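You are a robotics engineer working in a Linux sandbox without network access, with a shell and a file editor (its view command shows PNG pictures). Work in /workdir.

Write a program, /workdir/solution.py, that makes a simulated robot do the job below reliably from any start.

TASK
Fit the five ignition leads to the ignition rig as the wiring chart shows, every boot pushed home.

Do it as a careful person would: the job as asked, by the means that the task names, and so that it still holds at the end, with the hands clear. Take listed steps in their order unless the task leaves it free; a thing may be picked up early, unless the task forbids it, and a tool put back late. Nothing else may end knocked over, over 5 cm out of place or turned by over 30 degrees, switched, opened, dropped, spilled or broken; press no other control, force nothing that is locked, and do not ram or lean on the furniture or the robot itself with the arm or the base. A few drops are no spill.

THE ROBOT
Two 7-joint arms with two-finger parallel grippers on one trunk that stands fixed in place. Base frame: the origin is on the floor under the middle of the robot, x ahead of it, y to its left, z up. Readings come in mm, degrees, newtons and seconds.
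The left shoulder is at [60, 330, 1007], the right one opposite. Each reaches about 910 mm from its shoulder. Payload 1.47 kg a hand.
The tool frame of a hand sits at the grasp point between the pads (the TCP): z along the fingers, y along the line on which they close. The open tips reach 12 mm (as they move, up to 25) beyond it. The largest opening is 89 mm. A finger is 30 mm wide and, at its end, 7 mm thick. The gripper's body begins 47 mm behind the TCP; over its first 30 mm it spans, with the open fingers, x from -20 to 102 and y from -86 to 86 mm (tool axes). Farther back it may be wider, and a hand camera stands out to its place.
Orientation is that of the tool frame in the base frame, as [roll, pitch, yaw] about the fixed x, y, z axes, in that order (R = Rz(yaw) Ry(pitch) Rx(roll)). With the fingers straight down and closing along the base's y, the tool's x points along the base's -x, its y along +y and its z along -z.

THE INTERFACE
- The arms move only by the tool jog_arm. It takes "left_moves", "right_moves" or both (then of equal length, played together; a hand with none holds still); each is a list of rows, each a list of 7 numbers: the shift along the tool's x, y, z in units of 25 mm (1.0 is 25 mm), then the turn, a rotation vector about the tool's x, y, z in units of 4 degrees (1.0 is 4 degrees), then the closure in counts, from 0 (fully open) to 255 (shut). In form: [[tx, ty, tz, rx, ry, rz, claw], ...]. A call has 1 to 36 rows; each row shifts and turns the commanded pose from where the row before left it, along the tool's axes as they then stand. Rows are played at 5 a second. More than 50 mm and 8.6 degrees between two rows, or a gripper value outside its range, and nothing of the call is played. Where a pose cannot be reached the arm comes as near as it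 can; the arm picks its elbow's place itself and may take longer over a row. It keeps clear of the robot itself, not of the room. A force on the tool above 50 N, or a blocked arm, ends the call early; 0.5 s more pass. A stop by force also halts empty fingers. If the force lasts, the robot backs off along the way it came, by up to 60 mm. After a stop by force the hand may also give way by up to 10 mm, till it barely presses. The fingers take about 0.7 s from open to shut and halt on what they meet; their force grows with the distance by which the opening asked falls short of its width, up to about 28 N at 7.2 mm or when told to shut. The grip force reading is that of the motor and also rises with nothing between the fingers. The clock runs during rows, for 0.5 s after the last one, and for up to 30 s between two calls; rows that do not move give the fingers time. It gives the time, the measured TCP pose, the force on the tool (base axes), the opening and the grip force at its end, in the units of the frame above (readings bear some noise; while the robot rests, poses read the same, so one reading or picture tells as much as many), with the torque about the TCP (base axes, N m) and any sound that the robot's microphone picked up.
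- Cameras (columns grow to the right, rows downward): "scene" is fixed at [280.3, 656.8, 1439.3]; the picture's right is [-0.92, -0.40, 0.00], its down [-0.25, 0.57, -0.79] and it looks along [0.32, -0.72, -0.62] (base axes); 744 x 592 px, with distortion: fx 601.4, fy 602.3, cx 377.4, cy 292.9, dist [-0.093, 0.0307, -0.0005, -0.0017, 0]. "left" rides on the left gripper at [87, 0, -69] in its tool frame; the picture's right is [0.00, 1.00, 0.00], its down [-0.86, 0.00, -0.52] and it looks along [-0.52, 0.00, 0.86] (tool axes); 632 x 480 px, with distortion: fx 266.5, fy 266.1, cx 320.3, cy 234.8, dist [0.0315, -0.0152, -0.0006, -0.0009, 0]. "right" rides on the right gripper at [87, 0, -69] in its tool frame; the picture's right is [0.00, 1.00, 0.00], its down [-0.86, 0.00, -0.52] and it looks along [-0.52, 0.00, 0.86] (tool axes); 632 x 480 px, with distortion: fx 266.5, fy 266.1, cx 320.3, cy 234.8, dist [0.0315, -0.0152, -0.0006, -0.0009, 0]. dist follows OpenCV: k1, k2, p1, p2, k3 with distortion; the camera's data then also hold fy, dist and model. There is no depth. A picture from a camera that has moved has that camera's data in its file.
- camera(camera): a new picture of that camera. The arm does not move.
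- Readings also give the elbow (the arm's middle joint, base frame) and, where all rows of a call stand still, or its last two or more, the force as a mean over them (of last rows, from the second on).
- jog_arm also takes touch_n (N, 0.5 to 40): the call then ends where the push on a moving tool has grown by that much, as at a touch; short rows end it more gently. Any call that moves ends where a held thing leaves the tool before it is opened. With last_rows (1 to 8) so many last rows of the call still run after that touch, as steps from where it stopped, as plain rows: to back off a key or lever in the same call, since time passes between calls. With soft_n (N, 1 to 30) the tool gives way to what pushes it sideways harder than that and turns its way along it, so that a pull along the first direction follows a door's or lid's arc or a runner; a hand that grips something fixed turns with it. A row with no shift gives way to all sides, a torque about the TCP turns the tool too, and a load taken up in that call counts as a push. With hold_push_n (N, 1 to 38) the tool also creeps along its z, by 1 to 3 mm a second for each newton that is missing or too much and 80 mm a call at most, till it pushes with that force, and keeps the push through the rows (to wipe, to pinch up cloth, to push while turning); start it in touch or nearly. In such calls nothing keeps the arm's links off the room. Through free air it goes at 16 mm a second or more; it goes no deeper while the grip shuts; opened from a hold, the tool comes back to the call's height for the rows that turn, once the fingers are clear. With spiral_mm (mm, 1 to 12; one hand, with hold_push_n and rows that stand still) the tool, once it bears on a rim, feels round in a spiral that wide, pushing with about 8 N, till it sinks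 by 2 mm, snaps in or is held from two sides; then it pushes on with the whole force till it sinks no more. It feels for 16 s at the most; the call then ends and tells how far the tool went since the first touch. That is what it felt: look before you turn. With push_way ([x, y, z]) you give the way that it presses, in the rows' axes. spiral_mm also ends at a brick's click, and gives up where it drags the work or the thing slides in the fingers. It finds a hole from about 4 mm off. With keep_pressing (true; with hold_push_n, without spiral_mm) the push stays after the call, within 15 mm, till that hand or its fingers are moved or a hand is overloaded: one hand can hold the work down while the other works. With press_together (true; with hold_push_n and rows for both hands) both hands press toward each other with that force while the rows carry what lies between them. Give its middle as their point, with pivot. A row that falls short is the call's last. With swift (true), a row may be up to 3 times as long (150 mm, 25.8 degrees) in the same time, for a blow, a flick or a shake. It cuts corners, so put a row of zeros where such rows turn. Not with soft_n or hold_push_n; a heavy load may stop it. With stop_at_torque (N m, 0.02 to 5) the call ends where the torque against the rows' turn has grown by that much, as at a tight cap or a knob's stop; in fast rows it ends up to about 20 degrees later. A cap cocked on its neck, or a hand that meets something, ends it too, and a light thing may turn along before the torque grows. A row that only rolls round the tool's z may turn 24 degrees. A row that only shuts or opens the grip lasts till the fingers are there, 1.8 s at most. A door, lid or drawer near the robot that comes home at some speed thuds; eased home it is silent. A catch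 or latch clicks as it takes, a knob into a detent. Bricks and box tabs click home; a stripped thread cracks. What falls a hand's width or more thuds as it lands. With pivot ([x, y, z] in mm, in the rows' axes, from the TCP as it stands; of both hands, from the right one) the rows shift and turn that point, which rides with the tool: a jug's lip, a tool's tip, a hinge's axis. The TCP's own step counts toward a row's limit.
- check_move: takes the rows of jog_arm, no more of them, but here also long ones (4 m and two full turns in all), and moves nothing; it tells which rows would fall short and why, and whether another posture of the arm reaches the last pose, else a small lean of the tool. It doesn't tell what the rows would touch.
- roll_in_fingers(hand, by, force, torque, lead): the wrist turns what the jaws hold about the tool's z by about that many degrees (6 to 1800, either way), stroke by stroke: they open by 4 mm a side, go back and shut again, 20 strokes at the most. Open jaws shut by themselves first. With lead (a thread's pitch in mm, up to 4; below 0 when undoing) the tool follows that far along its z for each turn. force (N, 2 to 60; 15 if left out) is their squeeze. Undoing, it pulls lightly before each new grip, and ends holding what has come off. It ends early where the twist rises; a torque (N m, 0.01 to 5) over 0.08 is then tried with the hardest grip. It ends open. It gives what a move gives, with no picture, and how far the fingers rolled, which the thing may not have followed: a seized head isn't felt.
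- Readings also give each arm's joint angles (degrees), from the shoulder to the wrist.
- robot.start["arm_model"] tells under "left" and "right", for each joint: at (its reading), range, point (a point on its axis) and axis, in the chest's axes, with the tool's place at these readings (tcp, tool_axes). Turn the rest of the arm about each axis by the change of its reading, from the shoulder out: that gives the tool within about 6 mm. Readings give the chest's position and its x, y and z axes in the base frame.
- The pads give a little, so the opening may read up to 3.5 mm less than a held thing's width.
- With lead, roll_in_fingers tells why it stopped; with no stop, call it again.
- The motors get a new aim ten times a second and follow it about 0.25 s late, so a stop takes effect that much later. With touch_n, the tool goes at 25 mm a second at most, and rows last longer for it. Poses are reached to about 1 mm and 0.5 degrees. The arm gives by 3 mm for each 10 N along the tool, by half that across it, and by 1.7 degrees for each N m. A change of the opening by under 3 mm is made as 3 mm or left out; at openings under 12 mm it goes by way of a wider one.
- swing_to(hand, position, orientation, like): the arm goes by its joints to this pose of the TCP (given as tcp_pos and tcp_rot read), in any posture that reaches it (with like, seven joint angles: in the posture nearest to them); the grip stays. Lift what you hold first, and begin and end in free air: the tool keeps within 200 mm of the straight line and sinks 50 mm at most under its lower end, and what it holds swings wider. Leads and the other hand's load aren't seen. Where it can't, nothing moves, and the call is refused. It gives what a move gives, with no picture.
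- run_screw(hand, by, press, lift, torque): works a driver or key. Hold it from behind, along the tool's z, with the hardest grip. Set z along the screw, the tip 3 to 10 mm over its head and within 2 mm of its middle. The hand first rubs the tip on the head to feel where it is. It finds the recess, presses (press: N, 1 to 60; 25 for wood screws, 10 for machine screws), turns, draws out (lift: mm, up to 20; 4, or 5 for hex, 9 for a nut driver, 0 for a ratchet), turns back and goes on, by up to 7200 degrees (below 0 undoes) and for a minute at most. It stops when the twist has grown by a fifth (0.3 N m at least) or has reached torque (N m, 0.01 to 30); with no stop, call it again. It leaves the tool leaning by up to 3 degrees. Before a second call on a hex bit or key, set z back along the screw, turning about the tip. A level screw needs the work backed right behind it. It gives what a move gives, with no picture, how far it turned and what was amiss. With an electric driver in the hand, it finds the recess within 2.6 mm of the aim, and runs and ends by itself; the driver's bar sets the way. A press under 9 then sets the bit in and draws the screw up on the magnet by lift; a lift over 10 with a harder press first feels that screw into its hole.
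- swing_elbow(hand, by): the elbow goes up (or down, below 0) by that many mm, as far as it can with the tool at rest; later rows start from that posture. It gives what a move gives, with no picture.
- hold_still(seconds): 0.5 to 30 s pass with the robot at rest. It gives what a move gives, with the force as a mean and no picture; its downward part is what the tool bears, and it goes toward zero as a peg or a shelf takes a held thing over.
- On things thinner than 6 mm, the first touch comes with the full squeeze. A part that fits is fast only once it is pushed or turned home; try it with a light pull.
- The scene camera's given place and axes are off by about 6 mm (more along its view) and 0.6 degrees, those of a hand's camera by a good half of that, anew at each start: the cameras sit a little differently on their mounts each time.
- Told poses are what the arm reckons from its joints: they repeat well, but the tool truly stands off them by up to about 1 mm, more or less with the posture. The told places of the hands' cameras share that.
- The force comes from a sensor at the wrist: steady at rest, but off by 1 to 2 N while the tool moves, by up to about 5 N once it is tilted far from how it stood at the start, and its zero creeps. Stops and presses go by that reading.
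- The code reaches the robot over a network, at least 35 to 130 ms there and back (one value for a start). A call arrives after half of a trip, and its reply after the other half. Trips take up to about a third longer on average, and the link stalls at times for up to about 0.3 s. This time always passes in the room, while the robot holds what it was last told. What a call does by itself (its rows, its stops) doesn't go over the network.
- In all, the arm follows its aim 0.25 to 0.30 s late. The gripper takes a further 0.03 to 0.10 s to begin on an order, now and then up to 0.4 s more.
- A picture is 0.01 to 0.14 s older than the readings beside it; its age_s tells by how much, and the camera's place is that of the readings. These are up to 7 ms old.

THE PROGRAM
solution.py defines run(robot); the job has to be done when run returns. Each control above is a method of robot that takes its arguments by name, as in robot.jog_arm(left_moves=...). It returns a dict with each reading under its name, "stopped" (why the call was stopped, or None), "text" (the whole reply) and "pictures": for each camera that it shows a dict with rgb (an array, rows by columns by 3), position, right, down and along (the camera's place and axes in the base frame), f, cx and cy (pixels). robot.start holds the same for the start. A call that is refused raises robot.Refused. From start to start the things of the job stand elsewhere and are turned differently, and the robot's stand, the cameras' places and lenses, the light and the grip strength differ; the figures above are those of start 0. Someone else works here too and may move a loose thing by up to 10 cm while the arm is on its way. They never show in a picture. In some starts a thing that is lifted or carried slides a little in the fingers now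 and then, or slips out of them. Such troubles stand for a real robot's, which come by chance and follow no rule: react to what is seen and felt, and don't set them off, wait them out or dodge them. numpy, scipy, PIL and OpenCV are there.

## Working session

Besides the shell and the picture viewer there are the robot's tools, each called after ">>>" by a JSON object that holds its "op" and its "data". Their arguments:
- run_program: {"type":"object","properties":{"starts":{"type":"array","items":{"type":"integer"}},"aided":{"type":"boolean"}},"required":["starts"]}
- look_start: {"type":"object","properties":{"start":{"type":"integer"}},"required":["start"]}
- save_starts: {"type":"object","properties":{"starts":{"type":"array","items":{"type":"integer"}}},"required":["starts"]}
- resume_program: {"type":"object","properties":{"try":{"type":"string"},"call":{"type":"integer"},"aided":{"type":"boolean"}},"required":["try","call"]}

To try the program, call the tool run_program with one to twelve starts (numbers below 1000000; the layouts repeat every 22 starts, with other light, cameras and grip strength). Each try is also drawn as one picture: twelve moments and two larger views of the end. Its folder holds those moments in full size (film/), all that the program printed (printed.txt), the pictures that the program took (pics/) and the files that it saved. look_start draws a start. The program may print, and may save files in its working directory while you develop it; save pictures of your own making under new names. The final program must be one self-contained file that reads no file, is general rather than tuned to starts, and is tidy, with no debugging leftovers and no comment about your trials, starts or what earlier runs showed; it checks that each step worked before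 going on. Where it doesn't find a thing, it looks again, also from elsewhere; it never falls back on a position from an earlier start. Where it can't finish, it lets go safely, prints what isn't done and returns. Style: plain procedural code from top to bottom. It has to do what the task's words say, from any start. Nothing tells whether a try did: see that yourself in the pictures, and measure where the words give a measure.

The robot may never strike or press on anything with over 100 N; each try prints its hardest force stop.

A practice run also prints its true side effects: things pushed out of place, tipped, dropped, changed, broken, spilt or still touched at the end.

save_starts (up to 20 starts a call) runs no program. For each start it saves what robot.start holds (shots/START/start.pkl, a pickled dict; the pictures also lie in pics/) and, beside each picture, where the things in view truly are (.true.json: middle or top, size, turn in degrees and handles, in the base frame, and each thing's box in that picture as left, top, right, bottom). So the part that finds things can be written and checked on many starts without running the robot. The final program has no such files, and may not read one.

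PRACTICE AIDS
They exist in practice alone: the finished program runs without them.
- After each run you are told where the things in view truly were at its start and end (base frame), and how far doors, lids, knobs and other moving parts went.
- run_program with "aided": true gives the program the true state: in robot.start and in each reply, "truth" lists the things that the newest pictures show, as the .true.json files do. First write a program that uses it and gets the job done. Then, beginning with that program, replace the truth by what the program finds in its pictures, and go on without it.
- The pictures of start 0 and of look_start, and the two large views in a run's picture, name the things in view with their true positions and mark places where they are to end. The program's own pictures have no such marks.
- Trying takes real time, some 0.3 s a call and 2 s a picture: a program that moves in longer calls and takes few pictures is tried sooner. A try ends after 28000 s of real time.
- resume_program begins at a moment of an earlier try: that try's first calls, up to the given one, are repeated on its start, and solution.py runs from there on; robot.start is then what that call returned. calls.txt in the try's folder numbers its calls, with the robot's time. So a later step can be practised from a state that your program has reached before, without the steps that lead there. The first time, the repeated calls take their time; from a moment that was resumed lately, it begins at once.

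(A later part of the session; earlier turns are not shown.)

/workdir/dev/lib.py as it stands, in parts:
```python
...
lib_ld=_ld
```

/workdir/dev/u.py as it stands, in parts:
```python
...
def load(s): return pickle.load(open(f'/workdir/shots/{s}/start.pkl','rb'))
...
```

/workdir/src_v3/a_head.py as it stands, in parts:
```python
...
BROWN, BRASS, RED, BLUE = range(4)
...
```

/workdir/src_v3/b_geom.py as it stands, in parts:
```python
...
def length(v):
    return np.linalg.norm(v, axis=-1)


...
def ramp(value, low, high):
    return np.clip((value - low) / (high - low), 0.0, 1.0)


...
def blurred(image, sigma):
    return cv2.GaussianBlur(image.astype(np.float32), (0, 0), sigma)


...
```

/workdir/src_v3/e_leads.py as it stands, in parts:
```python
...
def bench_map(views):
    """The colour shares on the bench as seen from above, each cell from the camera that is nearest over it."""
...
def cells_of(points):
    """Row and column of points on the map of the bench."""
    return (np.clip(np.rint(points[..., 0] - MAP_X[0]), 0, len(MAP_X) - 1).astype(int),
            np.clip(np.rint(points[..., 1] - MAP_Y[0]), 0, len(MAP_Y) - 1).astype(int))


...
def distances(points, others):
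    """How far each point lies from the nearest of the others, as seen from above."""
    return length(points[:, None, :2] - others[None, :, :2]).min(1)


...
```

```bash
cd /workdir && cat src/i_hands.py
```

```text
# ---------------------------------------------------------------- taking and laying down

def sight_boot(job, view, expected):
    """The expected boot as this view shows it, and the heights of things round it."""
    shares = bench_map([view])
    boots = find_boots(shares)
    for boot in boots:
        if (boot.kind == expected.kind and length(boot.centre - expected.centre) < 16.0
                and abs(wrap(boot.heading - expected.heading)) < 30.0):
            return boot, height_map(job, shares, boots)
    raise Setback("a boot is no longer where it was seen")


def hover(job, grasp):
    """Look at a part from just above its grasp. An arm that gets there twisted starts afresh from its resting pose."""
    place, axes = grasp.pose
    move(job, {grasp.hand: (place - 60.0 * axes[:, 2], axes)}, rest=1)
    if abs(job.reading[grasp.hand + "_joint angles"][2]) > 85.0:
        withdraw(job, grasp.hand)
        move(job, {grasp.hand: (place - 60.0 * axes[:, 2], axes)}, rest=1)
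    return look(job, grasp.hand)


def aim_at_boot(job, grasp, socket):
    """Look closely at a boot from two sides and choose the grasp anew."""
    hand, boot, heading = grasp.hand, grasp.part, grasp.part.heading + grasp.turn
    for roll in np.array([-26.0, -20.0, 26.0]) * np.copysign(1.0, direction(heading + 90.0)[0]):
        pose = pose_looking_at(boot.centre, tool_axes(heading, -8.0, roll), 250.0)
        if reach_to_spare(job, hand, pose) > 20.0 and clearance(pose, FULL_OPENING, job.seated) > 15.0:
            break
    try_move(job, {hand: pose}, rest=1)
    side_view = look(job, hand)
    boot, _ = sight_boot(job, side_view, boot)
    near_view = hover(job, grasp)
    boot, heights = sight_boot(job, near_view, boot)
    boot, quality = refine_boot([side_view, near_view], boot)
    log_truth(job, 'quality %.2f' % quality, boot)  #DEV
    if boot.centre[2] < BENCH + boot.kind.radius + 2.0:
        boot.centre[2], boot.pitch = BENCH + boot.kind.radius, 0.0
    return best_grasp(job, hand, boot, heights, socket) if quality > 0.45 else None


def aim_at_cable(job, grasp):
    """Look closely at a piece of cable and choose the grasp anew."""
    piece, shares = grasp.part, bench_map([hover(job, grasp)])
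    places = piece.centre + np.arange(-7.0, 8.0)[:, None] * direction(piece.heading + 90.0)
    seen = patch_mean(shares[..., CHANNEL[piece.colour]], places, piece.heading, np.arange(-10.0, 11.0, 2.0), np.arange(-4.0, 5.0))
    piece.centre = places[seen.argmax()]
    return best_grasp(job, grasp.hand, piece, height_map(job, shares, [])) if seen.max() > 0.5 else None


def close_on(job, grasp):
    """Come down on a part along the fingers and grip it."""
    hand, (place, axes), radius = grasp.hand, grasp.pose, grasp.part.kind.radius
    log('   GRASP', hand, radius, 'along', grasp.along, 'turn', grasp.turn, 'lean', grasp.lean, 'roll', grasp.roll, 'depth', round(grasp.depth, 1))  #DEV
    job.opening[hand] = grasp.opening
    move(job, {hand: (place - 28.0 * axes[:, 2], axes)}, step=20.0, rest=1)
    if not try_move(job, {hand: grasp.pose}, step=3.0, touch_n=3.0):
        if (place - pose_of(job, hand)[0]) @ axes[:, 2] > max(2.5, grasp.depth - 2.0):
            raise Setback("a finger came down on something")
        nudge(job, hand, -0.8 * axes[:, 2])
    set_opening(job, hand, 0.0)
    if not radius < job.reading[hand + "_width"] < 2 * radius + 1.5:
        set_opening(job, hand, grasp.opening)
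        raise Setback("the fingers missed the lead")
    place, axes = pose_of(job, hand)
    grasp.offset = (grasp.part.centre - place) @ axes * [1.0, 0.0, 1.0] - [0.0, 0.0, 1.0]
    grasp.first_point, grasp.first_lean = in_hand(grasp, grasp.along), grasp.lean
    job.held[hand] = grasp


def pick(job, grasp, socket=None):
    """Take a loose boot or a piece of cable off the bench. The place counts as a failure until that has worked."""
    job.failures.append(grasp.part.centre)
    grasp = aim_at_cable(job, grasp) if grasp.part.kind == CABLE else aim_at_boot(job, grasp, socket)
    if grasp is None:
        raise Setback("the lead does not lie free")
    close_on(job, grasp)
    job.failures.pop()


def held_point(job, hand, along=0.0):
    """Where the point lies that is so far ahead of the held part's centre."""
    place, axes = pose_of(job, hand)
    return place + axes @ in_hand(job.held[hand], along)


def lifted(job, hand, height=CARRY_HEIGHT):
    return shifted(pose_of(job, hand), (height - held_point(job, hand)[2]) * UP)


def release(job, hand):
    """Let go, opening no wider than the neighbouring sockets allow."""
    set_opening(job, hand, 2 * job.held.pop(hand).part.kind.radius + 3.5)


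def lay_down(job, hand):
    """Lower the held part until it or the fingers touch, and let go."""
    try_move(job, {hand: lifted(job, hand, BENCH + job.held[hand].part.kind.radius + 1.0)}, step=5.0, touch_n=3.0)
    release(job, hand)


def carry_to(job, hand, place, heading, height):
    """Drag the held part at this height to a place on the bench, turning the short way round, and lay it down there."""
    grasp, side, now = job.held[hand], SIDE[hand], tool_angles(hand, pose_of(job, hand)[1])[0]
    heading = side * np.clip(side * (now + wrap(heading + grasp.turn - now)), -15.0, 300.0) - grasp.turn
    low = pose_holding(grasp, np.r_[place[:2], BENCH + 28.0], heading)
    try_move(job, {hand: lifted(job, hand, height)}, step=5.0, touch_n=8.0)
    if try_move(job, {hand: shifted(low, (height - BENCH - 28.0) * (UP - 0.35 * direction(heading)))}, step=5.0, touch_n=8.0):
        try_move(job, {hand: low}, step=5.0, touch_n=5.0)
    lay_down(job, hand)


def shift_lead(job, shift):
    log('   SHIFT', round(shift.cost, 1), shift.grasp.hand, shift.grasp.part.colour, shift.grasp.part.kind.radius, shift.grasp.part.centre, '->', shift.place, round(shift.heading), round(shift.height))  #DEV
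    job.shifts += 1
    pick(job, shift.grasp)
    carry_to(job, shift.grasp.hand, shift.place, shift.heading, shift.height)


def hoist(job, grasp):
    """Lift a red lead by one boot until it hangs free, and lay it down afresh along the open bench."""
    hand, side = grasp.hand, SIDE[grasp.hand]
    log('   HOIST', hand, grasp.part.centre)  #DEV
    job.shifts += 1
    pick(job, grasp)
    move(job, {hand: lifted(job, hand)}, step=5.0, touch_n=8.0)
    spot = np.array([-180.0, 140.0 + 275.0 * side, CARRY_HEIGHT])
    for y, z in ((130.0 + 180.0 * side, 470.0), (110.0, 410.0), spot[1:]):
        if not try_move(job, {hand: pose_holding(job.held[hand], np.array([spot[0], y, z]), 90.0 * side)}, step=5.0, touch_n=8.0):
            break
    carry_to(job, hand, spot, 90.0 * side, CARRY_HEIGHT)


def draw_back(job, hand):
    """Draw the held boot straight back until its tip is clear of the sockets."""
    for _ in range(3):
        inside = held_point(job, hand, job.held[hand].part.kind.tip)[0] + 11.0
        if inside > 3.0:
            nudge(job, hand, -min(inside, 40.0) * AHEAD, step=1.5)


def put_away(job, hand):
    """Let go of the lead safely: where it is, if that is just over the bench, or else out in the open."""
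    grasp = job.held[hand]
    if held_point(job, hand)[2] < BENCH + 35.0 or grasp.part.kind == CABLE:
        return lay_down(job, hand)
    draw_back(job, hand)
    carry_to(job, hand, spot_aside(job, grasp), 75.0 * SIDE[hand] + grasp.turn, CARRY_HEIGHT)


# ---------------------------------------------------------------- plugging in

def push_home(job, hand, socket):
    """Push the held boot on, giving way sideways, until it snaps in or is stuck. Gives how far it lacks of home."""
    kind, unloaded, snaps = job.held[hand].part.kind, force_on(job, hand), job.snaps
    axes, full = pose_of(job, hand)[1], kind.tip - kind.front
    nudge(job, hand, (5.0 - min(held_point(job, hand, kind.tip)[0], 5.0)) * AHEAD, step=1.5, touch_n=5.0)
    aim, trend, depths = pose_of(job, hand)[0], np.zeros(3), []
    for _ in range(30):
        force = force_on(job, hand) - unloaded
        depths.append(held_point(job, hand, kind.tip)[0])
        log('      push', round(depths[-1], 1), force)  #DEV
        on_rim = depths[-1] < 5.0 and depths[-1] - depths[-3:][0] < 0.6
        if job.snaps > snaps or -force[0] > (14.0 if on_rim else 42.0) or depths[-1] > full + 4.0:
            break
        give = force * [0.0, 0.15, 0.28]
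        trend += 0.4 * give
        step = give + trend + (2.0 if -force[0] < 33.0 else 1.3) * AHEAD
        aim = aim + step
        if not try_move(job, {hand: (pose_of(job, hand)[0] + step, axes)}):
            aim = pose_of(job, hand)[0]
            break
    nudge(job, hand, pose_of(job, hand)[0] - aim)
    log('      unloaded', force_on(job, hand) - unloaded)  #DEV
    if job.snaps > snaps:
        job.snapped.add(socket)
        return 0.0
    return full - depths[-1]


def line_up(job, hand, socket):
    """Hold the boot level before its socket, going by how the camera sees it in the hand. Gives that pose."""
    grasp, kind = job.held[hand], kind_for(socket)

    def pose_before():
        home = home_pose(job, grasp, socket, least_reach=2.0)
        if home is None:
            raise Setback(f"socket {socket} is out of reach with this grip")
        return shifted(home, (kind.front - kind.tip - 11.0) * AHEAD + kind.sag * UP)

    if held_point(job, hand)[2] > 20.0:
        move(job, {hand: shifted(pose_before(), CARRY_HEIGHT * UP)}, step=25.0)
    for _ in range(3):
        move(job, {hand: pose_before()}, step=5.0, rest=1, touch_n=6.0)
        lean = grasp.lean
        correct_grasp(look(job, hand), pose_of(job, hand), grasp)
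        log_held(job, hand, 'before')  #DEV
        if abs(grasp.lean - lean) < 3.0:
            break
    return pose_before()


def insert(job, hand, socket):
    """Push the held boot home in its socket. If it meets the rim, aim a little off and try again."""
    job.held[hand].socket = socket
    for left, up in AIMS:
        move(job, {hand: shifted(line_up(job, hand, socket), np.array([6.0, left, up]))}, step=3.0, rest=1, touch_n=15.0)
        job.seated.add(socket)
        if push_home(job, hand, socket) < 3.0:
            log('   INSERT', socket, left, up, pose_of(job, hand)[0] - (home_pose(job, job.held[hand], socket) or [0])[0], force_on(job, hand))  #DEV
            release(job, hand)
            withdraw(job, hand)
            job.shifts = job.pushes[socket] = 0
            return
        log('   MISSED', socket, left, up)  #DEV
        draw_back(job, hand)
    raise Setback(f"the boot did not go into socket {socket}")


def take_seated(job, hand, socket, colour, out=0.0):
    """Grip the boot that sits in a socket, standing out by so much."""
    kind = kind_for(socket)
    boot = SimpleNamespace(kind=kind, colour=colour, centre=mouth(socket) - (kind.front + out) * AHEAD, heading=0.0, pitch=0.0)
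    for lean in (0.0, 10.0, 20.0):
        grasp = grasp_on(hand, boot, kind.grip - 1.0, lean, 0.0, job.heights * 0.0)
        home = home_pose(job, grasp, socket)
        if home:
            grasp.pose, grasp.opening = shifted(home, UP - out * AHEAD), grasp.opening - 3.0
            job.opening[hand], grasp.socket = grasp.opening, socket
            move(job, {hand: shifted(grasp.pose, -70.0 * home[1][:, 2])})
            close_on(job, grasp)
            return
    raise Setback(f"the boot in socket {socket} is out of reach")


def unplug(job, hand, socket, colour):
    """Pull a boot out and drag it far to the side, which brings the rest of its lead out into the open."""
    take_seated(job, hand, socket, colour)
    job.snapped.discard(socket)
    draw_back(job, hand)
    carry_to(job, hand, np.array([-100.0, 35.0 + 415.0 * SIDE[hand]]), 80.0 * SIDE[hand], CARRY_HEIGHT)


def goes_taut(job, sockets):
    """Draw the two ends of a red lead apart, held or seated: only the ends of one and the same lead stop that."""
    def tail(hand):
        kind = kind_for(sockets[hand])
        return held_point(job, hand, kind.tail) if hand in job.held else mouth(sockets[hand]) + (kind.tail - kind.front) * AHEAD

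    hand, other = HANDS if "left" in job.held else HANDS[::-1]
    if other not in job.held:
        move(job, {hand: lifted(job, hand)}, step=5.0, touch_n=8.0)
        heading = 102.0 * SIDE[hand]
        spot = tail(other) + (CABLE_LENGTH["red"] - 25.0) * direction(heading) + CARRY_HEIGHT * UP
        try_move(job, {hand: pose_holding(job.held[hand], spot, heading)}, step=5.0, touch_n=5.0)
    apart = tail(hand) - tail(other)
    nudge(job, hand, (CABLE_LENGTH["red"] + 12.0 - length(apart)) * unit(apart), step=1.5 if length(apart) > 440.0 else 4.0, touch_n=4.0)
    log('   TAUT', round(length(apart), 1), round(length(tail(hand) - tail(other)), 1), bool(job.reading["stopped"]))  #DEV
    return bool(job.reading["stopped"])


def fit_red(job, sockets, grasps):
    """Take the loose ends of a red lead, make sure that they belong together, and plug them in."""
    for hand, grasp in grasps.items():
        pick(job, grasp, sockets[hand])
    move(job, {hand: shifted(pose_of(job, hand), 20.0 * UP - 2.0 * SIDE[hand] * LEFT) for hand in grasps}, step=10.0)
    if not goes_taut(job, sockets):
        job.failures += [held_point(job, hand) for hand in grasps]
        raise Setback("two boots turned out not to belong to one lead")
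    move(job, {hand: shifted(lifted(job, hand), -30.0 * SIDE[hand] * LEFT) for hand in grasps}, step=20.0)
    if len(grasps) == 2:
        near = mouth(sockets["right"]) + CARRY_HEIGHT * UP
        move(job, {"right": pose_holding(job.held["right"], near - 70.0 * AHEAD, 0.0),
                   "left": pose_holding(job.held["left"], near + [-125.0, 340.0, 0.0], 45.0)}, step=25.0)
    for hand in sorted(grasps, reverse=True):
        insert(job, hand, sockets[hand])


def fit_blue(job, socket, grasp, lead):
    """Take one end of the blue lead and plug it in. A loose far end is first drawn along, lest it be swept outward."""
    hand, before = grasp.hand, mouth(socket) + [-75.0, -25.0, CARRY_HEIGHT]
    pick(job, grasp, socket)
    move(job, {hand: lifted(job, hand)}, step=5.0, touch_n=8.0)
    if len(lead.ends) == 2 and job.held[hand].turn:
        move(job, {hand: pose_holding(job.held[hand], before, heading_of(before - lead.path[-1]))}, step=5.0, touch_n=8.0)
    move(job, {hand: pose_holding(job.held[hand], before, 0.0)}, step=5.0, touch_n=8.0)
    insert(job, hand, socket)
```

```bash
cd /workdir && cat src/j_run.py src/z_dev.py dev/faults.py; cat src/c_rig.py src/d_chart.py
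```

```text
# ---------------------------------------------------------------- the job

def loose_leads(job, views):
    """The leads that have a boot lying on the bench."""
    job.shares = bench_map(views)
    boots = [boot for boot in find_boots(job.shares)
             if not (boot.centre[0] > -50.0 and abs(direction(boot.heading)[0]) > 0.85
                     and any(abs(boot.centre[1] - SOCKETS[socket]) < 35.0 for socket in job.seated))]
    job.heights = height_map(job, job.shares, boots)
    leads = pair_up(job.shares, boots)
    for lead in leads:
        lead.buried = buried_length(job.shares, lead, leads)
    return leads


def covered_sides(lead, loops):
    """The sides on which a lead's boot lies under these loops. The blue lead's left end may, as it can be drawn out."""
    return {side for side, boot in lead.ends.items()
            if under_loops(boot.centre, loops) > 0.0 and (lead.colour, side) != ("blue", "left")}


def clearing_shift(job, lead, bad_sides, loops):
    if lead.colour == "blue":
        return best_shift_of(job, lead, {"left"}, RED_SOCKETS)
    return best_shift_of(job, lead, bad_sides, loops)


def lies_on_rig(job, lead):
    x, y, _ = lead.path[job.shares[..., CHANNEL[lead.colour]][cells_of(lead.path)] > 0.5].T
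    return len(lead.ends) == 1 and np.sum((x > 10.0) & (y > -180.0) & (y < 385.0)) > 8


def touches(lead, points, gap):
    return distances(points_of(lead), points).min() < gap


def red_choices(job, sockets, leads):
    """Things (cost, action, its arguments) that could be done next toward fitting a red lead, the topmost first.

    A lead is fitted once both its boots can be taken and its loop will cover no other boot; until then leads are shifted.
    The longer that goes on, the more is left to chance, so that no fruitless shift is repeated for ever.
    """
    def weariness():
        return 0.5 * job.shifts + max(job.shifts + job.setbacks - 3, 0) * job.chance.random()

    loops = job.seated | set(sockets.values())
    covered = [(lead, clearing_shift(job, lead, covered_sides(lead, loops), loops)) for lead in leads if covered_sides(lead, loops)]
    for lead in leads:
        burden = min(lead.buried / 3.0, 4.0) - lead.path[:, 0].mean() / 100.0
        if lead.colour == "blue":
            if lead.path[-1, 1] > -350.0 and any(touches(lead, points_of(other), 14.0) for other in leads if other.colour == "red"):
                shift = clearing_shift(job, lead, {"left"}, loops)
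                yield burden - 0.7 + 0.15 * shift.cost + weariness(), shift_lead, shift
            continue
        grasps = fitting_grasps(job, lead, sockets)
        shifts = [shift for other, shift in covered if other is not lead]
        burden += len(shifts)
        if len(grasps) == 2:
            yield burden + 4.0 * len(shifts), fit_red, sockets, grasps
        else:
            shifts = [best_shift_of(job, lead, set(HANDS) - set(grasps), loops)]
            shifts += [clearing_shift(job, other, {"left"}, loops) for other in leads if other.colour == "blue"
                       and any(touches(other, boot.centre[None], 26.0) for side, boot in lead.ends.items() if side not in grasps)]
            for grasp in filter(None, (best_grasp(job, hand, boot, job.heights) for hand, boot in lead.ends.items())):
                yield (-4.0 if lies_on_rig(job, lead) else burden + 3.0) + 2.0 * failures_at(job, grasp.part) + weariness(), hoist, grasp
        for shift in shifts:
            yield burden + 0.15 * shift.cost + weariness(), shift_lead, shift


def start_red(job, sockets, leads):
    choices = list(red_choices(job, sockets, leads))
    for c in choices: log('   CHOICE', round(c[0], 1), c[1].__name__, *([c[3]['left'].part.centre[:2]] if c[1] is fit_red else [c[2].part.centre[:2]] if c[1] is hoist else [round(c[2].cost, 1)] + ([c[2].grasp.part.centre[:2], c[2].place[:2]] if c[2].cost < np.inf else [])))  #DEV
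    cost, action, *arguments = min(choices, key=lambda choice: choice[0], default=(np.inf, None))
    if cost == np.inf:
        raise Setback("no red lead can be taken")
    action(job, *arguments)


def start_blue(job, sockets, leads):
    """Draw the blue lead out to the right of the red loops, and from there plug its left end into the distributor."""
    for lead in leads:
        grasp = fitting_grasps(job, lead, sockets).get("left")
        if grasp and under_loops(grasp.part.centre, job.seated) < (10.0 if job.shifts < 3 else np.inf):
            return fit_blue(job, sockets["left"], grasp, lead)
        shift = clearing_shift(job, lead, {"left"}, job.seated)
        if shift.cost < np.inf:
            return shift_lead(job, shift)
    raise Setback("the blue lead cannot be taken")


def finish_lead(job, colour, sockets, leads):
    """Fit the loose end of a lead whose other end is in. If that keeps failing, unplug the lead and lay it out afresh."""
    fixed, side = HANDS if sockets["left"] in job.seated else HANDS[::-1]
    hand, socket = hand_for(colour, side), sockets[side]
    job.tries[socket] += 1
    if job.tries[socket] > 8:
        log('   UNPLUG', sockets[fixed])  #DEV
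        job.tries[socket] = 0
        return unplug(job, hand_for(colour, fixed), sockets[fixed], colour)
    for lead in leads:
        if [boot.kind for boot in lead.ends.values()] == [kind_for(socket)]:
            for grasp in fitting_grasps(job, lead, dict.fromkeys(HANDS, socket)).values():
                return fit_red(job, sockets, {side: grasp}) if colour == "red" else fit_blue(job, socket, grasp, lead)
            shift = best_shift_of(job, lead, set(lead.ends), job.seated, anchor=sockets[fixed])
            if shift.cost < np.inf:
                return shift_lead(job, shift)
    grasp = hold_at_edge(job, hand, colour, [lead for lead in leads if len(lead.ends) == 2])
    if grasp is None:
        job.tries[socket] += 2
        raise Setback(f"the loose end for socket {socket} cannot be taken")
    log('   FETCH', grasp.part.centre, grasp.part.heading)  #DEV
    pick(job, grasp)
    carry_to(job, hand, np.array([-180.0, SOCKETS[sockets[fixed]] + 160.0 * SIDE[hand]]), 80.0 * SIDE[hand], BENCH + 115.0)


def check_sockets(job, views):
    """Forget boots that are not in their sockets after all. Gives how far those stand out that are not surely home."""
    outs = {socket: standing_out(views, socket) for socket in job.seated}
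    log('   OUT', outs)  #DEV
    job.seated = {socket for socket, out in outs.items() if out is not None}
    job.snapped &= job.seated
    return {socket: max(outs[socket], 0.0) for socket in sorted(job.seated) if outs[socket] > 3.0 or socket not in job.snapped}


def next_step(job, plan):
    """Look at everything and do the next thing that is needed. False if nothing is left to do."""
    views = survey(job)
    for socket, out in check_sockets(job, views).items():
        if job.pushes[socket] < 3:
            log('   REPUSH', socket, out)  #DEV
            job.pushes[socket] += 1
            hand = "left" if socket.isdigit() else "right"
            take_seated(job, hand, socket, "red" if socket in RED_SOCKETS else "blue", out)
            push_home(job, hand, socket)
            release(job, hand)
            if out < 1.5:
                job.snapped.add(socket)
            return True
    for colour, sockets in plan:
        fitted = len(job.seated & set(sockets.values()))
        if fitted < 2:
            job.sockets, leads = sockets, loose_leads(job, views)
            log('STEP', colour, *sockets.values(), fitted, 't', job.reading['t']); log_leads(job, leads)  #DEV
            if fitted:
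                finish_lead(job, colour, sockets, [lead for lead in leads if lead.colour == colour])
            elif colour == "red":
                start_red(job, sockets, leads)
            else:
                start_blue(job, sockets, [lead for lead in leads if lead.colour == colour])
            return True
    return False


def let_go(job):
    while job.held:
        with contextlib.suppress(Setback):
            put_away(job, min(job.held))


def fit_leads(job):
    """Work through the leads, the innermost loop first and the blue lead last."""
    wiring = sorted(read_chart(job), key=lambda pair: SOCKETS[pair[1]])
    plan = [("red", {"left": cylinder, "right": tower}) for tower, cylinder in wiring] + [("blue", {"left": "middle", "right": "coil"})]
    for _ in range(MOST_STEPS):
        try:
            if not next_step(job, plan):
                return
            job.setbacks = 0
        except (Setback, job.robot.Refused) as setback:
            log('SETBACK', setback)  #DEV
            print(f"Trying again, as {setback}.")
            let_go(job)
            job.setbacks += 1
            if job.setbacks >= MOST_SETBACKS:
                break
    raise Stuck("too many tries have failed")


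def run(robot):
    job = SimpleNamespace(robot=robot, reading=robot.start, rig=(FIRST_GUESS, np.eye(3)), held={}, seated=set(), snapped=set(),
                          opening={hand: FULL_OPENING for hand in HANDS}, camera_error={hand: np.zeros(6) for hand in HANDS},
                          shares=None, heights=None, sockets={}, failures=[], snaps=0, shifts=0, setbacks=0,
                          tries=Counter(), pushes=Counter(), chance=np.random.default_rng(0))
    try:
        calibrate(job, find_rig(job))
        fit_leads(job)
    except (Stuck, robot.Refused) as trouble:
        print(f"Giving up: {trouble}.")
        with contextlib.suppress(robot.Refused):
            let_go(job)
            for hand in HANDS:
                withdraw(job, hand)
    missing = [socket for socket in SOCKETS if socket not in job.snapped]
    print(f"Not done: no boot is surely home in {', '.join(missing)}." if missing else "All five leads are fitted.")


def log(*a):
    with open('log.txt', 'a') as f:
        with np.printoptions(precision=1, suppress=True, linewidth=200):
            print(*a, file=f)


def callers(depth, count=4):
    import sys
    f = sys._getframe(depth); names = []
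    while f is not None and len(names) < count:
        if f.f_code.co_name not in ('play', 'try_move', 'move', 'nudge', '<module>', '<listcomp>', 'take_picture', 'look'):
            names.append(f.f_code.co_name)
        f = f.f_back
    return names


def trace(job, rows, options):
    r = job.reading
    job.calls = getattr(job, 'calls', 0) + 1
    extra = [l[:200] for l in r['text'].split('\n') if not l.startswith(('t:', 'left_', 'right_', 'chest', 'stopped')) and 'joints allow' not in l]
    parts = []
    for hand in rows:
        p, a = pose_of(job, hand)
        e = Rotation.from_matrix(a @ np.diag([-1., 1, -1])).as_euler('ZXY', degrees=True)
        parts += [hand[0].upper(), p, np.array([e[0], -e[2], e[1]]), 'F', force_on(job, hand), 'w', r[hand + '_width'], 'J', np.rint(r[hand + '_joint angles']).astype(int)]
    log('  #%d' % job.calls, r['t'], callers(2, 1)[0], *parts, (r['stopped'] or '')[11:90], extra or '')


def keep(job, hand, reply):
    import pickle
    job.count = getattr(job, 'count', 0) + 1
    job.calls = getattr(job, 'calls', 0) + 1
    names = callers(2)
    p = dict(reply['pictures'][hand]); p['rgb'] = cv2.imencode('.png', p['rgb'])[1]
    pickle.dump(dict(cam=hand, picture=p, truth=reply.get('truth'), reading={k: v for k, v in job.reading.items() if k not in ('pictures', 'truth')},
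                     error=job.camera_error[hand], rig=job.rig, held=dict(job.held), seated=sorted(job.seated),
                     tag=' '.join(names)), open('snap%03d.pkl' % job.count, 'wb'))
    log('  #%d pic' % job.calls, job.count, hand, names[:2])
    job.truth = reply.get('truth')
    return reply['pictures'][hand]


def true_boot(job, near):
    t = job.truth
    if not t:
        return None
    t = t['things'] if isinstance(t, dict) else t
    boots = [dict(b, c=relative(job.rig, (np.array(b['centre'], float), np.eye(3)))[0]) for b in t if 'boot' in b['name']]
    return min(boots, key=lambda b: length(b['c'] - near)) if boots else None


def log_truth(job, tag, boot):
    b = true_boot(job, boot.centre)
    if b:
        log('   TRUTH', tag, boot.kind.radius, 'est', boot.centre, round(boot.heading, 1), round(boot.pitch, 1), 'err(along,across,z)',
            (boot.centre - b['c']) @ turn_about_z(boot.heading), 'yaw', b['yaw'], 'tilt', b['tilt'])


def log_held(job, hand, tag):
    place, axes = pose_of(job, hand)
    g = job.held[hand]
    b = true_boot(job, place + axes @ g.offset)
    if b:
        log('   HELD', tag, hand, 'assumed', g.offset, g.lean, 'true-assumed', (b['c'] - place) @ axes - g.offset, 'yaw', b['yaw'], 'tilt', b['tilt'])


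def log_leads(job, leads):
    for lead in leads:
        log('   LEAD', lead.colour, 'bur', round(lead.buried), *[(h[0], b.centre[:2].round().tolist(), int(b.heading)) for h, b in lead.ends.items()])


FAULTS = {"B": ["drop"], "3": ["drop"], "2": ["fail"], "A": ["fail"], "1": ["high"], "middle": ["drop"], "coil": ["drop", "fail"]}
plain_insert = insert


def insert(job, hand, socket):
    if FAULTS.get(socket):
        fault = FAULTS[socket].pop(0)
        log('   FAULT', socket, fault)
        if fault != "high":
            line_up(job, hand, socket)
        if fault == "fail":
            job.held[hand].socket = socket
            raise Setback("injected failure")
        set_opening(job, hand, 30.0)
        job.robot.hold_still(seconds=1.5)
        nudge(job, hand, 40.0 * UP)
        set_opening(job, hand, 0.0)
        log('   FAULT did not drop')
    plain_insert(job, hand, socket)


# ---------------------------------------------------------------- seeing the rig

def find_cap(view):
    """Where the rig's origin lies, judged by the distributor's round orange cap; None if that is not in view."""
    points = grid(np.arange(-240.0, 260.0, 3.0), np.arange(-340.0, 360.0, 3.0), [CAP_CENTRE[2]])
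    red, green, blue = np.moveaxis(sample(view.rgb, project(view, points)) / bench_colour(view), -1, 0)
    orange = (red > 1.3 * green) & (red < 3.3 * green) & (red > 0.55) & (green < 1.9 * blue)
    x, y = np.mgrid[-63:64:3, -63:64:3]
    cap, around = np.hypot(x, y) < 38, (np.hypot(x, y) > 48) & (np.hypot(x, y) < 63) & (x > -10)
    score = cv2.filter2D(orange.astype(np.float32), -1, (cap / cap.sum() - around / around.sum()).astype(np.float32))
    return points[np.unravel_index(score.argmax(), score.shape)] - CAP_CENTRE if score.max() > 0.5 else None


def ring_match(view, socket, reach, cell):
    """How well the light ring round a socket's mouth fits at shifts (y, z) of up to reach."""
    inner, outer = (6.1, 7.4) if socket.isdigit() else (4.0, 5.2)
    half, shifts = int((outer + 2.5) / cell), int(reach / cell)
    radius = np.hypot(*np.mgrid[-half:half + 1, -half:half + 1]) * cell
    disc = (radius < outer + 2.5).astype(np.float32)
    pattern = blurred(np.select([radius < inner, radius < outer], [0.1, 1.0], 0.3), 0.45 / cell)
    pattern = disc * (pattern - np.average(pattern, weights=disc))
    span = np.arange(-half - shifts, half + shifts + 1) * cell
    patch = sample(view.rgb, project(view, grid([0.0], SOCKETS[socket] + span, span)))
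    grey = np.sqrt(patch[..., 1:].astype(np.float32).mean(-1) + 5.0)
    product, total, squares = (cv2.matchTemplate(image, kernel, cv2.TM_CCORR) for image, kernel in
                               ((grey, pattern / np.linalg.norm(pattern)), (grey, disc), (grey * grey, disc)))
    return product / np.sqrt(np.maximum(squares - total * total / disc.sum(), 0.02 * disc.sum()))


def best_shift(match, cell):
    peak = np.array(np.unravel_index(match.argmax(), match.shape))
    return np.r_[0.0, (peak - (len(match) - 1) / 2) * cell]


def find_rings(picture, error, rig, depths, headings=(0.0,)):
    """Pixels of the socket rings in a picture, and the rig's pose as this picture alone suggests it."""
    sockets = [s for s in SOCKETS if in_picture(view_of(picture, error, rig), mouth(s), 25)]
    if not sockets:
        return {}, rig
    best, best_rig = -1.0, rig
    for depth, heading in itertools.product(depths, headings):
        trial = compose(rig, (depth * AHEAD, turn_about_z(heading)))
        view = view_of(picture, error, trial)
        total = sum(np.maximum(cv2.dilate(ring_match(view, s, 22.0, 0.6), np.ones((3, 3))), 0) ** 3 for s in sockets)
        if total.max() > best:
            best, best_rig = total.max(), compose(trial, (best_shift(total, 0.6), np.eye(3)))
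    view, rings = view_of(picture, error, best_rig), {}
    for socket in sockets:
        match = ring_match(view, socket, 3.0, 0.2)
        if match.max() > 0.72 and np.abs(best_shift(match, 0.2)).max() < 2.9:
            rings[socket] = project(view, mouth(socket) + best_shift(match, 0.2))
    return rings, best_rig


def adjust(job, sightings):
    """Fit the rig's pose and the cameras' mounting errors to the rings seen. Gives the usual miss in pixels."""
    spread = np.tile([4.0, 4.0, 6.0, 0.4, 0.4, 0.4], 2)

    def misses(x):
        rows = []
        for hand, picture, rings in sightings:
            view = view_of(picture, x[4:10] if hand == "left" else x[10:], (x[:3], turn_about_z(x[3])))
            rows += [project(view, mouth(s)) - pixel for s, pixel in rings.items()]
        return np.r_[np.ravel(rows) / 0.5, x[4:] / spread]

    start = np.r_[job.rig[0], heading_of(job.rig[1] @ AHEAD), job.camera_error["left"], job.camera_error["right"]]
    fit = least_squares(misses, start, loss="soft_l1", f_scale=1.5)
    job.rig = fit.x[:3], turn_about_z(fit.x[3])
    job.camera_error = {"left": fit.x[4:10], "right": fit.x[10:]}
    return 0.5 * float(np.median(np.abs(fit.fun[:-12])))


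def kind_for(socket):
    return LONG if socket.isdigit() else SHORT


def standing_out(views, socket):
    """How far the boot in a socket stands out beyond home, judged by where its cable begins; None if there is none."""
    kind, view = kind_for(socket), min(views, key=lambda view: length(view.place - mouth(socket)))
    outs = np.arange(-8.0, 20.0, 0.25)
    top = mouth(socket) + CABLE.radius * unit((view.place - mouth(socket)) * [0.0, 1.0, 1.0])
    line = project(view, top + grid(kind.tail - kind.front - outs, [-1.5, 0.0, 1.5], [0.0]))
    colours, shares = sample(view.rgb, line).mean(1), sample(view.shares, line).mean(1)
    change = length(colours - colours[:12].mean(0))
    edge = np.argmax(change > 0.5 * change.max())
    body = sample(view.shares, project(view, mouth(socket) + grid(np.arange(-28.0, -15.0), np.arange(-6.0, 7.0), [4.0])))
    cable = shares[edge:edge + 30, RED if socket in RED_SOCKETS else BLUE]
    return outs[edge] if body[..., BROWN].mean() + shares[:12, BROWN].mean() + cable.mean() > 1.3 else None


def level_stretches(view, heading):
    """The ends (left, right) of the level red lines on a chart that stands behind the rig, turned by heading."""
    cell = 0.5
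    sheet = grid([0.0], np.arange(380.0, -380.0, -cell), np.arange(80.0, -170.0, -cell)).transpose(1, 0, 2)
    axes = Rotation.from_euler("ZY", [heading, CHART_LEAN], degrees=True).as_matrix()
    pixels = project(view, CHART_CENTRE + sheet @ axes.T)
    red, green, blue = np.moveaxis(sample(view.rgb, pixels) / bench_colour(view), -1, 0).astype(np.float32)
    paper = cv2.morphologyEx(blue, cv2.MORPH_CLOSE, np.ones((15, 1)))
    ink = (paper > 0.7) & (green < 0.85 * paper) & (red > 1.25 * green) & (green < 1.3 * blue)
    level = cv2.morphologyEx(ink.astype(np.uint8), cv2.MORPH_OPEN, np.ones((1, 17)))
    level = cv2.morphologyEx(level, cv2.MORPH_CLOSE, np.ones((1, 29)))
    if 'save' in globals(): save('dbg%d' % heading, (level * 155 + ink * 100).astype(np.uint8))  #DEV
    return [(x * cell, (x + width) * cell) for x, y, width, height, _ in cv2.connectedComponentsWithStats(level)[2][1:]
            if width * cell > 45 and height < 10 + 0.08 * width and ink[y:y + height, x:x + width].any(0).mean() > 0.85]


def wiring_in(view):
    """The pairs (tower, cylinder) that the chart's red wires join, or None if they cannot be made out.

    Each wire drops from a cylinder, runs level and rises to a tower. The chart is drawn to scale, so the ends
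    of the level stretches have to be spaced like the sockets.
    """
    places = np.array([SOCKETS[socket] for socket in "1234ABCD"])
    for heading in (0.0, 7.0, -7.0, 14.0, -14.0):
        wires = level_stretches(view, heading)
        if len(wires) != 4:
            continue
        ends = np.sort(np.ravel(wires))
        miss = np.abs(np.polyval(np.polyfit(ends, places, 1), ends) - places).max()
        pairs = ["1234ABCD"[np.sum(ends < right)] + "1234ABCD"[np.sum(ends < left)] for left, right in wires]
        log('chart', heading, round(miss, 1), pairs)  #DEV
        if miss < 9.0 and all(tower.isalpha() and cylinder.isdigit() for tower, cylinder in pairs):
            return sorted(map(tuple, pairs))
    return None
```

```bash
cd /workdir && cat dev/t46.py dev/ed.py dev/t43.py dev/t35.py dev/sumlog.sh; cat dev/lib.py
```

```text
from lib import *
C=pickle.load(open('crossings.pkl','rb'))
lab={0:0,1:0,2:1,3:1,4:0,7:1,10:1,11:0,12:1,14:0,15:0,16:0,17:1,19:0,20:1,21:1,25:0,27:1,28:1,29:1,30:1,31:1,34:1,35:0,36:1,37:1,39:0,44:0}
def dense(p):
    t=np.arange(0,len(p)-1,0.25); return np.stack([np.interp(t,np.arange(len(p)),p[:,i]) for i in range(3)],1)
def old(sh,A,B,c):
    dull=ramp(-sh[...,4][cells_of(A)],-0.85,-0.4); return 4*np.sum(dull*(distances(A,B)<13)*(length(A-c)<45))
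def new(sh,A,B,c,sig,near,lo,hi):
    im=blurred(sh[...,4],sig); A=dense(A); v=im[cells_of(A)]
    d=distances(A,dense(B)); usual=np.median(v[d>12]) if (d>12).any() else 1
    return np.sum(ramp(1-v/usual,lo,hi)*(d<near)*(length(A-c)<45))
for n,t in lab.items():
    c=C[n]; sh=c['shares'].astype(np.float32); top,low=(c['A'],c['B']) if t else (c['B'],c['A'])
    print(n,c['run'][-3:],c['k'],'old %5.1f %5.1f'%(old(sh,top,low,c['c']),old(sh,low,top,c['c'])),*['| %5.1f %5.1f'%(new(sh,top,low,c['c'],*p),new(sh,low,top,c['c'],*p)) for p in ((0.7,10,0.1,0.4),(1.2,10,0.1,0.3),(1.8,10,0.05,0.25))])
print()
def new2(im,A,B,c,lo,hi):
    v=im[cells_of(A)]; near=distances(A,B)<13
    return 4*np.sum(ramp(1-v/np.percentile(v,60),lo,hi)*near*(length(A-c)<45))
for n,t in lab.items():
    c=C[n]; sh=c['shares'].astype(np.float32); top,low=(c['A'],c['B']) if t else (c['B'],c['A'])
    rgb=c['full'].astype(np.float32); m=ramp(cv2.erode(sh[...,2],np.ones((3,3))),0.5,0.9)
    lit=(rgb[...,0]+1.0*rgb[...,1])*m
    s2=ramp(lit/np.maximum(cv2.dilate(lit,np.ones((9,9))),40),0.7,0.97)
    ims=[(blurred(sh[...,4],1.2),0.1,0.3),(blurred(sh[...,4],1.2),0.12,0.35),(blurred(s2,1.0),0.1,0.3)]
    print(n,c['run'][-3:],c['k'],*['| %5.1f %5.1f'%(new2(im,top,low,c['c'],lo,hi),new2(im,low,top,c['c'],lo,hi)) for im,lo,hi in ims])
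def sub(f,a,b,n=1):
    f='/workdir/src/'+f; s=open(f).read(); assert s.count(a)>=1,(f,a); assert n==0 or s.count(a)==n,(f,a,s.count(a)); open(f,'w').write(s.replace(a,b))
def fn(f,name,new):
    "replace a whole top-level function"
    import re
    f='/workdir/src/'+f; s=open(f).read(); m=re.search(r'^def %s\(.*?(?=^\n\n(def |# ---)|\Z)'%name,s,re.S|re.M); assert m,(f,name)
    open(f,'w').write(s[:m.start()]+new.strip('\n')+'\n'+s[m.end():])
# best choice offline on all cached surveys, against what was done then
from lib import *
import lib
S=pickle.load(open('/workdir/dev/surv_%s.pkl'%sys.argv[1],'rb'))
order=[('4','C'),('3','B'),('2','D'),('1','A')]
for i,r in enumerate(S):
    if i%2!=int(sys.argv[2]): continue
    if len(r['seated'])%2 or len(r['seated'])>=8: continue
    job=SimpleNamespace(rig=r['rig'],seated=r['seated'],failures=[],shifts=0,setbacks=0,held={},sockets={},chance=np.random.default_rng(0))
    lib.bench_map=lambda v: r['shares'].astype(np.float32)
    t0=time.process_time()
    leads=loose_leads(job,None)
    nxt=[o for o in order if o[0] not in job.seated]
    cs=sorted(red_choices(job,dict(zip(HANDS,nxt[0])),leads),key=lambda c:c[0])
    d=lambda c:' '.join(map(str,[round(c[0], 1), c[1].__name__[:5], *([c[3]['left'].part.centre[:2].round()] if c[1] is fit_red else [c[2].part.centre[:2].round()] if c[1] is hoist else [round(c[2].cost, 1)] + ([c[2].grasp.part.colour[0],c[2].grasp.part.centre[:2].round(), c[2].place[:2].round()] if c[2].cost < np.inf else []))]))
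    print(r['run'][-2:],r['k'],len(r['seated']),'%.0fs'%(time.process_time()-t0),'RIG' if any(lies_on_rig(job,l) for l in leads) else '',' | '.join(d(c) for c in cs[:2]),flush=True)
# all surveys of a batch: boots found against the truth; cached
from lib import *
out=[]
for d in sorted(glob.glob('/workdir/runs/%s_start*'%sys.argv[1])):
    run=os.path.basename(d)
    fs=[f for f in sorted(glob.glob(d+'/snap*.pkl')) if 'survey' in pickle.load(open(f,'rb'))['tag']]
    last=None
    for k in range(len(fs)//4):
        ss=[lib_ld(f) for f in fs[4*k:4*k+4]]
        tb=truth_boots(ss); key=sorted(tuple(b['centre']) for b in tb)
        if key==last: continue
        last=key
        vs=[s['view'] for s in ss]
        out.append(dict(run=run,k=k,shares=bench_map(vs).astype(np.float16),rgb=rgb_map(vs),seated=set(ss[0]['seated']),truth=tb,things=[t for s in ss for t in s['things']],rig=ss[0]['rig'],files=fs[4*k:4*k+4]))
pickle.dump(out,open('/workdir/dev/surv_%s.pkl'%sys.argv[1],'wb')); print(len(out))
#!/bin/bash
# usage: sumlog run
grep -E "^STEP|SETBACK|SHIFT|INSERT|MISSED|TAUT|UNPLUG|REFUSED" /workdir/runs/$1/log.txt | sed -E "s/\{'left': //; s/'right': //" | cut -c1-${2:-130}
import sys,glob,pickle,os,time
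sys.path.insert(0,'/workdir/dev')
import numpy as np,cv2
np.set_printoptions(precision=2,suppress=True,linewidth=170)
for _f in sorted(glob.glob('/workdir/src/[a-y]_*.py')):
    exec(compile(open(_f).read(),_f,'exec'),globals())
def trace(*a,**k): pass
def log(*a): pass
def log_truth(*a,**k): pass
def rundir(run): return sorted(glob.glob(f'/workdir/runs/{run}'))[-1]
def snap(run,n): return _ld(f'{rundir(run)}/snap{n:03d}.pkl')
def _ld(f):
    r=pickle.load(open(f,'rb')); r['picture']['rgb']=cv2.imdecode(r['picture']['rgb'],1); r['file']=f
    if r['rig'] is None: r['rig']=(np.array([640.,-65,798]),0.)
    if np.ndim(r['rig'][1])==0: r['rig']=(r['rig'][0],turn_about_z(r['rig'][1]))
    v=r['view']=view_of(r['picture'],r['error'],r['rig']); v.shares=colour_shares(v.rgb,bench_colour(v))
    t=r.get('truth'); r['things']=(t['things'] if isinstance(t,dict) else t) or []
    for t in r['things']:
        if 'centre' in t: t['c']=relative(r['rig'],(np.array(t['centre'],float),np.eye(3)))[0]
    return r
def snaps(run,tag=''):
    return [_ld(f) for f in sorted(glob.glob(rundir(run)+'/snap*.pkl')) if tag in pickle.load(open(f,'rb'))['tag']]
def save(name,im): cv2.imwrite('/workdir/v/'+name+'.png',np.ascontiguousarray(im[:,:,::-1]) if im.ndim==3 else im)
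def tile(ims,cols):
    W=max(i.shape[1] for i in ims);H=max(i.shape[0] for i in ims)
    ims=[np.pad(i if i.ndim==3 else np.dstack([i]*3),((0,H-i.shape[0]+2),(0,W-i.shape[1]+2),(0,0))) for i in ims]
    while len(ims)%cols: ims.append(ims[0]*0)
    return np.vstack([np.hstack(ims[i:i+cols]) for i in range(0,len(ims),cols)])
def layout_dir(L):
    return [d for d in sorted(glob.glob(f'/workdir/runs/*_start{44+L}')) if os.path.basename(d)[:3] in ('009','010','011')][0].split('/')[-1]
def truth_boots(ss):
    return list({tuple(t['centre']):t for s in ss for t in s['things'] if 'boot' in t['name']}.values())
def rgb_map(views):
    P=grid(MAP_X,MAP_Y,[MAP_HEIGHT]); best=np.full(P.shape[:2],1e9); im=np.zeros(P.shape,np.uint8)
    for v in views:
        d=np.where(in_picture(v,P,2),length(P-v.place),2e9); m=d<best; best[m]=d[m]
        im[m]=np.clip(sample(v.rgb,project(v,P))[m]/bench_colour(v)*170,0,255)
    return im
def px(p): return (int(round(p[1]-MAP_Y[0])),int(round(p[0]-MAP_X[0])))
PAL=[(0,255,0),(255,255,0),(0,255,255),(255,0,255),(255,255,255),(0,0,0),(255,140,0),(120,0,255),(0,120,0),(0,0,120)]
def draw_leads(im,leads):
    for l,c in zip(leads,PAL*2):
        cv2.polylines(im,[np.array([px(p) for p in l.path])],False,c,2)
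        for b in l.ends.values(): cv2.line(im,px(tail_of(b)),px(point_on(b,b.kind.tip)),c,3); cv2.circle(im,px(b.centre),5 if b.kind==LONG else 3,c,-1)
    return im
def upright(im,text='',sc=1.0):
    im=cv2.resize(np.ascontiguousarray(im[::-1,::-1]),None,fx=sc,fy=sc,interpolation=cv2.INTER_AREA if sc<1 else cv2.INTER_CUBIC)
    cv2.putText(im,text,(5,18),0,0.55,(0,255,0),2); return im
lib_ld=_ld
```

```bash
cd /workdir && cp -r src src_v4 && cd dev && ls *.pkl && python - <<'E'
import pickle
C=pickle.load(open('crossings.pkl','rb'))
print(len(C),C[0].keys()); print([(c['run'],c['k']) for c in C][:50])
E
ls t4[4-9].py; cat t45.py | head -40
```

```text
E25.pkl
crossings.pkl
held_016.pkl
layouts.pkl
layouts2.pkl
surv_016.pkl
surv_018.pkl
surv_019.pkl
views.pkl
53 dict_keys(['run', 'k', 'c', 'A', 'B', 'bur', 'rgb', 'shares', 'full'])
[('016_start68', 0), ('016_start68', 2), ('016_start68', 2), ('016_start68', 4), ('016_start70', 0), ('016_start70', 2), ('016_start71', 1), ('016_start71', 1), ('016_start71', 3), ('016_start71', 5), ('016_start72', 1), ('016_start72', 1), ('016_start72', 1), ('016_start72', 3), ('016_start72', 3), ('016_start72', 5), ('016_start72', 5), ('016_start74', 1), ('016_start74', 3), ('016_start76', 0), ('016_start76', 0), ('016_start76', 2), ('016_start77', 1), ('018_start105', 2), ('018_start105', 4), ('018_start80', 1), ('018_start80', 1), ('018_start80', 5), ('018_start81', 0), ('018_start81', 0), ('018_start81', 2), ('019_start82', 0), ('019_start82', 2), ('019_start82', 2), ('019_start82', 4), ('019_start84', 1), ('019_start84', 1), ('016_start68', 3), ('016_start71', 0), ('016_start71', 0), ('016_start71', 2), ('016_start71', 4), ('016_start72', 0), ('016_start72', 2), ('016_start72', 4), ('016_start74', 0), ('016_start74', 2), ('016_start76',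 3), ('016_start77', 0), ('018_start80', 0)]
t44.py
t45.py
t46.py
from lib import *
C=[]; seen=[]
for part in (0,1):
  for r in pickle.load(open('cross%d.pkl'%part,'rb')):
    reds=[l for l in r['leads'] if l.colour=='red']
    for a,b in itertools.combinations(reds,2):
        def dense(p): 
            t=np.arange(0,len(p)-1,0.25); return np.stack([np.interp(t,np.arange(len(p)),p[:,i]) for i in range(3)],1)
        A,B=dense(a.path),dense(b.path); d=distances(A,B)
        if d.min()>2: continue
        c=A[d.argmin()]
        if any(s[0]==r['run'] and length(s[1]-c)<25 for s in seen): continue
        seen.append((r['run'],c))
        i,j=cells_of(c); pad=lambda im:np.pad(im,((70,70),(70,70),(0,0)))[i+40:i+100,j+5:j+135]
        C.append(dict(run=r['run'],k=r['k'],c=c,A=a.path,B=b.path,bur=(a.buried,b.buried),rgb=pad(r['rgb']).copy(),shares=r['shares'],full=r['rgb']))
pickle.dump(C,open('crossings.pkl','wb')); print(len(C))
ims=[]
for n,c in enumerate(C):
    im=cv2.resize(c['rgb'],None,fx=3.2,fy=3.2,interpolation=cv2.INTER_CUBIC); i,j=cells_of(c['c'])
    for P,col in ((c['A'],(0,255,0)),):
        for p in P:
            if length(p-c['c'])>42: cv2.circle(im,(int((p[1]-MAP_Y[0]-j+65.5)*3.2),int((p[0]-MAP_X[0]-i+30.5)*3.2)),2,col,-1)
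    cv2.putText(im,str(n),(3,16),0,0.6,(255,255,0),2); ims.append(im)
save('m1',tile(ims[:24],4)); 
if len(ims)>24: save('m2',tile(ims[24:48],4))
```

```bash
cd /workdir/dev && cat > t47.py <<'E'
from lib import *
import lib
C=pickle.load(open('crossings.pkl','rb'))
lab={0:0,1:0,2:1,3:1,4:0,7:1,10:1,11:0,12:1,14:0,15:0,16:0,17:1,19:0,20:1,21:1,25:0,27:1,28:1,29:1,30:1,31:1,34:1,35:0,36:1,37:1,39:0,44:0}
for c in C: c.pop('shares'); c.pop('full')
def shine_of(rgb,share,ch,variant):
    rgb=rgb.astype(np.float32)
    if variant==0: lit=rgb[...,ch]*ramp(share,0.3,0.8)
    elif variant==1: lit=(rgb[...,ch]+rgb[...,1])*ramp(cv2.erode(share,np.ones((3,3))),0.5,0.9)
    elif variant==2: lit=(rgb[...,ch]+rgb[...,1])*ramp(blurred(share,0.8),0.75,0.95)
    return ramp(lit/np.maximum(cv2.dilate(lit,np.ones((9,9))),40),0.7,0.97)
def meas(im,A,B,c):
    v=im[cells_of(A)]; near=distances(A,B)<13
    return 4*np.sum(ramp(1-v/np.percentile(v,60),0.1,0.3)*near*(length(A-c)<45))
res=[]
for n,t in lab.items():
    c=C[n]; d='/workdir/runs/'+c['run']
    fs=[f for f in sorted(glob.glob(d+'/snap*.pkl')) if 'survey' in pickle.load(open(f,'rb'))['tag']][4*c['k']:4*c['k']+4]
    vs=[lib_ld(f)['view'] for f in fs]
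    for v in vs:
        r=v.shares[...,RED].copy()
        v.shares=np.dstack([shine_of(v.rgb,r,0,k) for k in (0,1,2,0,0,0)]).astype(np.float32)
    sh=bench_map(vs)
    top,low=(c['A'],c['B']) if t else (c['B'],c['A'])
    ims=[blurred(sh[...,0],1.2),blurred(sh[...,1],1.0),blurred(sh[...,2],1.0),blurred(sh[...,0]+sh[...,1],1.0)]
    row=[(meas(im,top,low,c['c']),meas(im,low,top,c['c'])) for im in ims]; res.append(row)
    print(n,c['run'][-3:],c['k'],*['| %5.1f %5.1f'%r for r in row],flush=True)
res=np.array(res); print((res[...,1]-res[...,0]>2).sum(0),(res[...,1]-res[...,0]<-2).sum(0),np.median(res,0))
E
python t47.py
```

```text
0 t68 0 |   5.3  17.0 |   9.1  21.8 |  12.0  25.3 |   7.0  20.9
1 t68 2 |   0.0   6.5 |   0.0  22.6 |   0.0  19.4 |   0.0  16.9
2 t68 2 |   1.0  26.1 |   0.0  36.9 |   1.5  38.1 |   0.0  32.5
3 t68 4 |   5.8  13.1 |  16.2  29.4 |  18.0  30.1 |  10.0  23.8
4 t70 0 |   0.8  33.7 |   0.0  29.3 |   0.0  34.5 |   0.0  28.4
7 t71 1 |   1.6   0.1 |  10.1   7.7 |  11.2   5.4 |   4.9   1.3
10 t72 1 |   0.0  12.0 |   0.0  12.0 |   0.0  12.0 |   0.0  12.0
11 t72 1 |   0.0  14.9 |   0.4  16.6 |   0.0  17.4 |   0.0  16.7
12 t72 1 |   8.5  21.6 |  10.7  29.6 |  13.5  29.7 |   9.1  25.0
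14 t72 3 |   1.4  20.8 |   2.2  18.8 |   2.2  21.0 |   1.7  20.1
15 t72 5 |   4.0  30.0 |   4.2  37.1 |   4.2  37.1 |   4.0  34.4
16 t72 5 |   0.0  27.5 |   1.1  34.0 |   1.2  34.3 |   0.0  27.7
17 t74 1 |   0.4   0.0 |  19.3  21.8 |  19.5  22.1 |   3.0   2.9
19 t76 0 |   0.0  17.4 |   0.1  16.6 |   0.8  16.6 |   0.0  16.6
20 t76 0 |   0.2  18.9 |   0.0  31.3 |   0.3  31.6 |   0.0  22.4
21 t76 2 |  15.3  24.6 |  17.7  25.4 |  19.1  26.5 |  17.0  24.4
25 t80 1 |   1.9  11.9 |  14.7  20.6 |   9.6  21.1 |   5.7  19.8
27 t80 5 |   6.4  38.5 |   4.7  28.4 |   4.7  29.0 |   5.1  33.0
28 t81 0 |   0.0   0.4 |   0.0  19.1 |   0.0  19.1 |   0.0  15.4
29 t81 0 |   1.2   0.0 |   8.5   2.0 |   5.1   0.2 |   2.7   0.0
30 t81 2 |  35.9  31.9 |  30.9  30.4 |  30.8  31.4 |  32.5  32.6
31 t82 0 |   0.0   1.0 |   0.0   8.0 |   0.0   9.4 |   0.0   3.8
34 t82 4 |   0.0   0.0 |   6.0   3.9 |   5.1   5.0 |   1.6   0.1
35 t84 1 |   4.0   8.3 |   7.4  26.8 |   7.8  26.6 |   5.4  18.9
36 t84 1 |   1.2  18.9 |   5.2  24.2 |   4.9  24.3 |   2.3  21.6
37 t68 3 |   5.5  19.4 |  12.5  22.9 |  14.8  23.8 |   7.5  19.7
39 t71 0 |   4.0   8.2 |   4.9  19.7 |   4.5  17.8 |   4.0  13.2
44 t72 4 |   3.8  26.7 |   7.9  34.0 |   8.8  34.9 |   6.4  32.2
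[21 24 24 23] [1 3 2 2] [[ 1.32 17.18]
 [ 5.03 22.78]
 [ 4.79 24.05]
 [ 2.86 19.93]]
```

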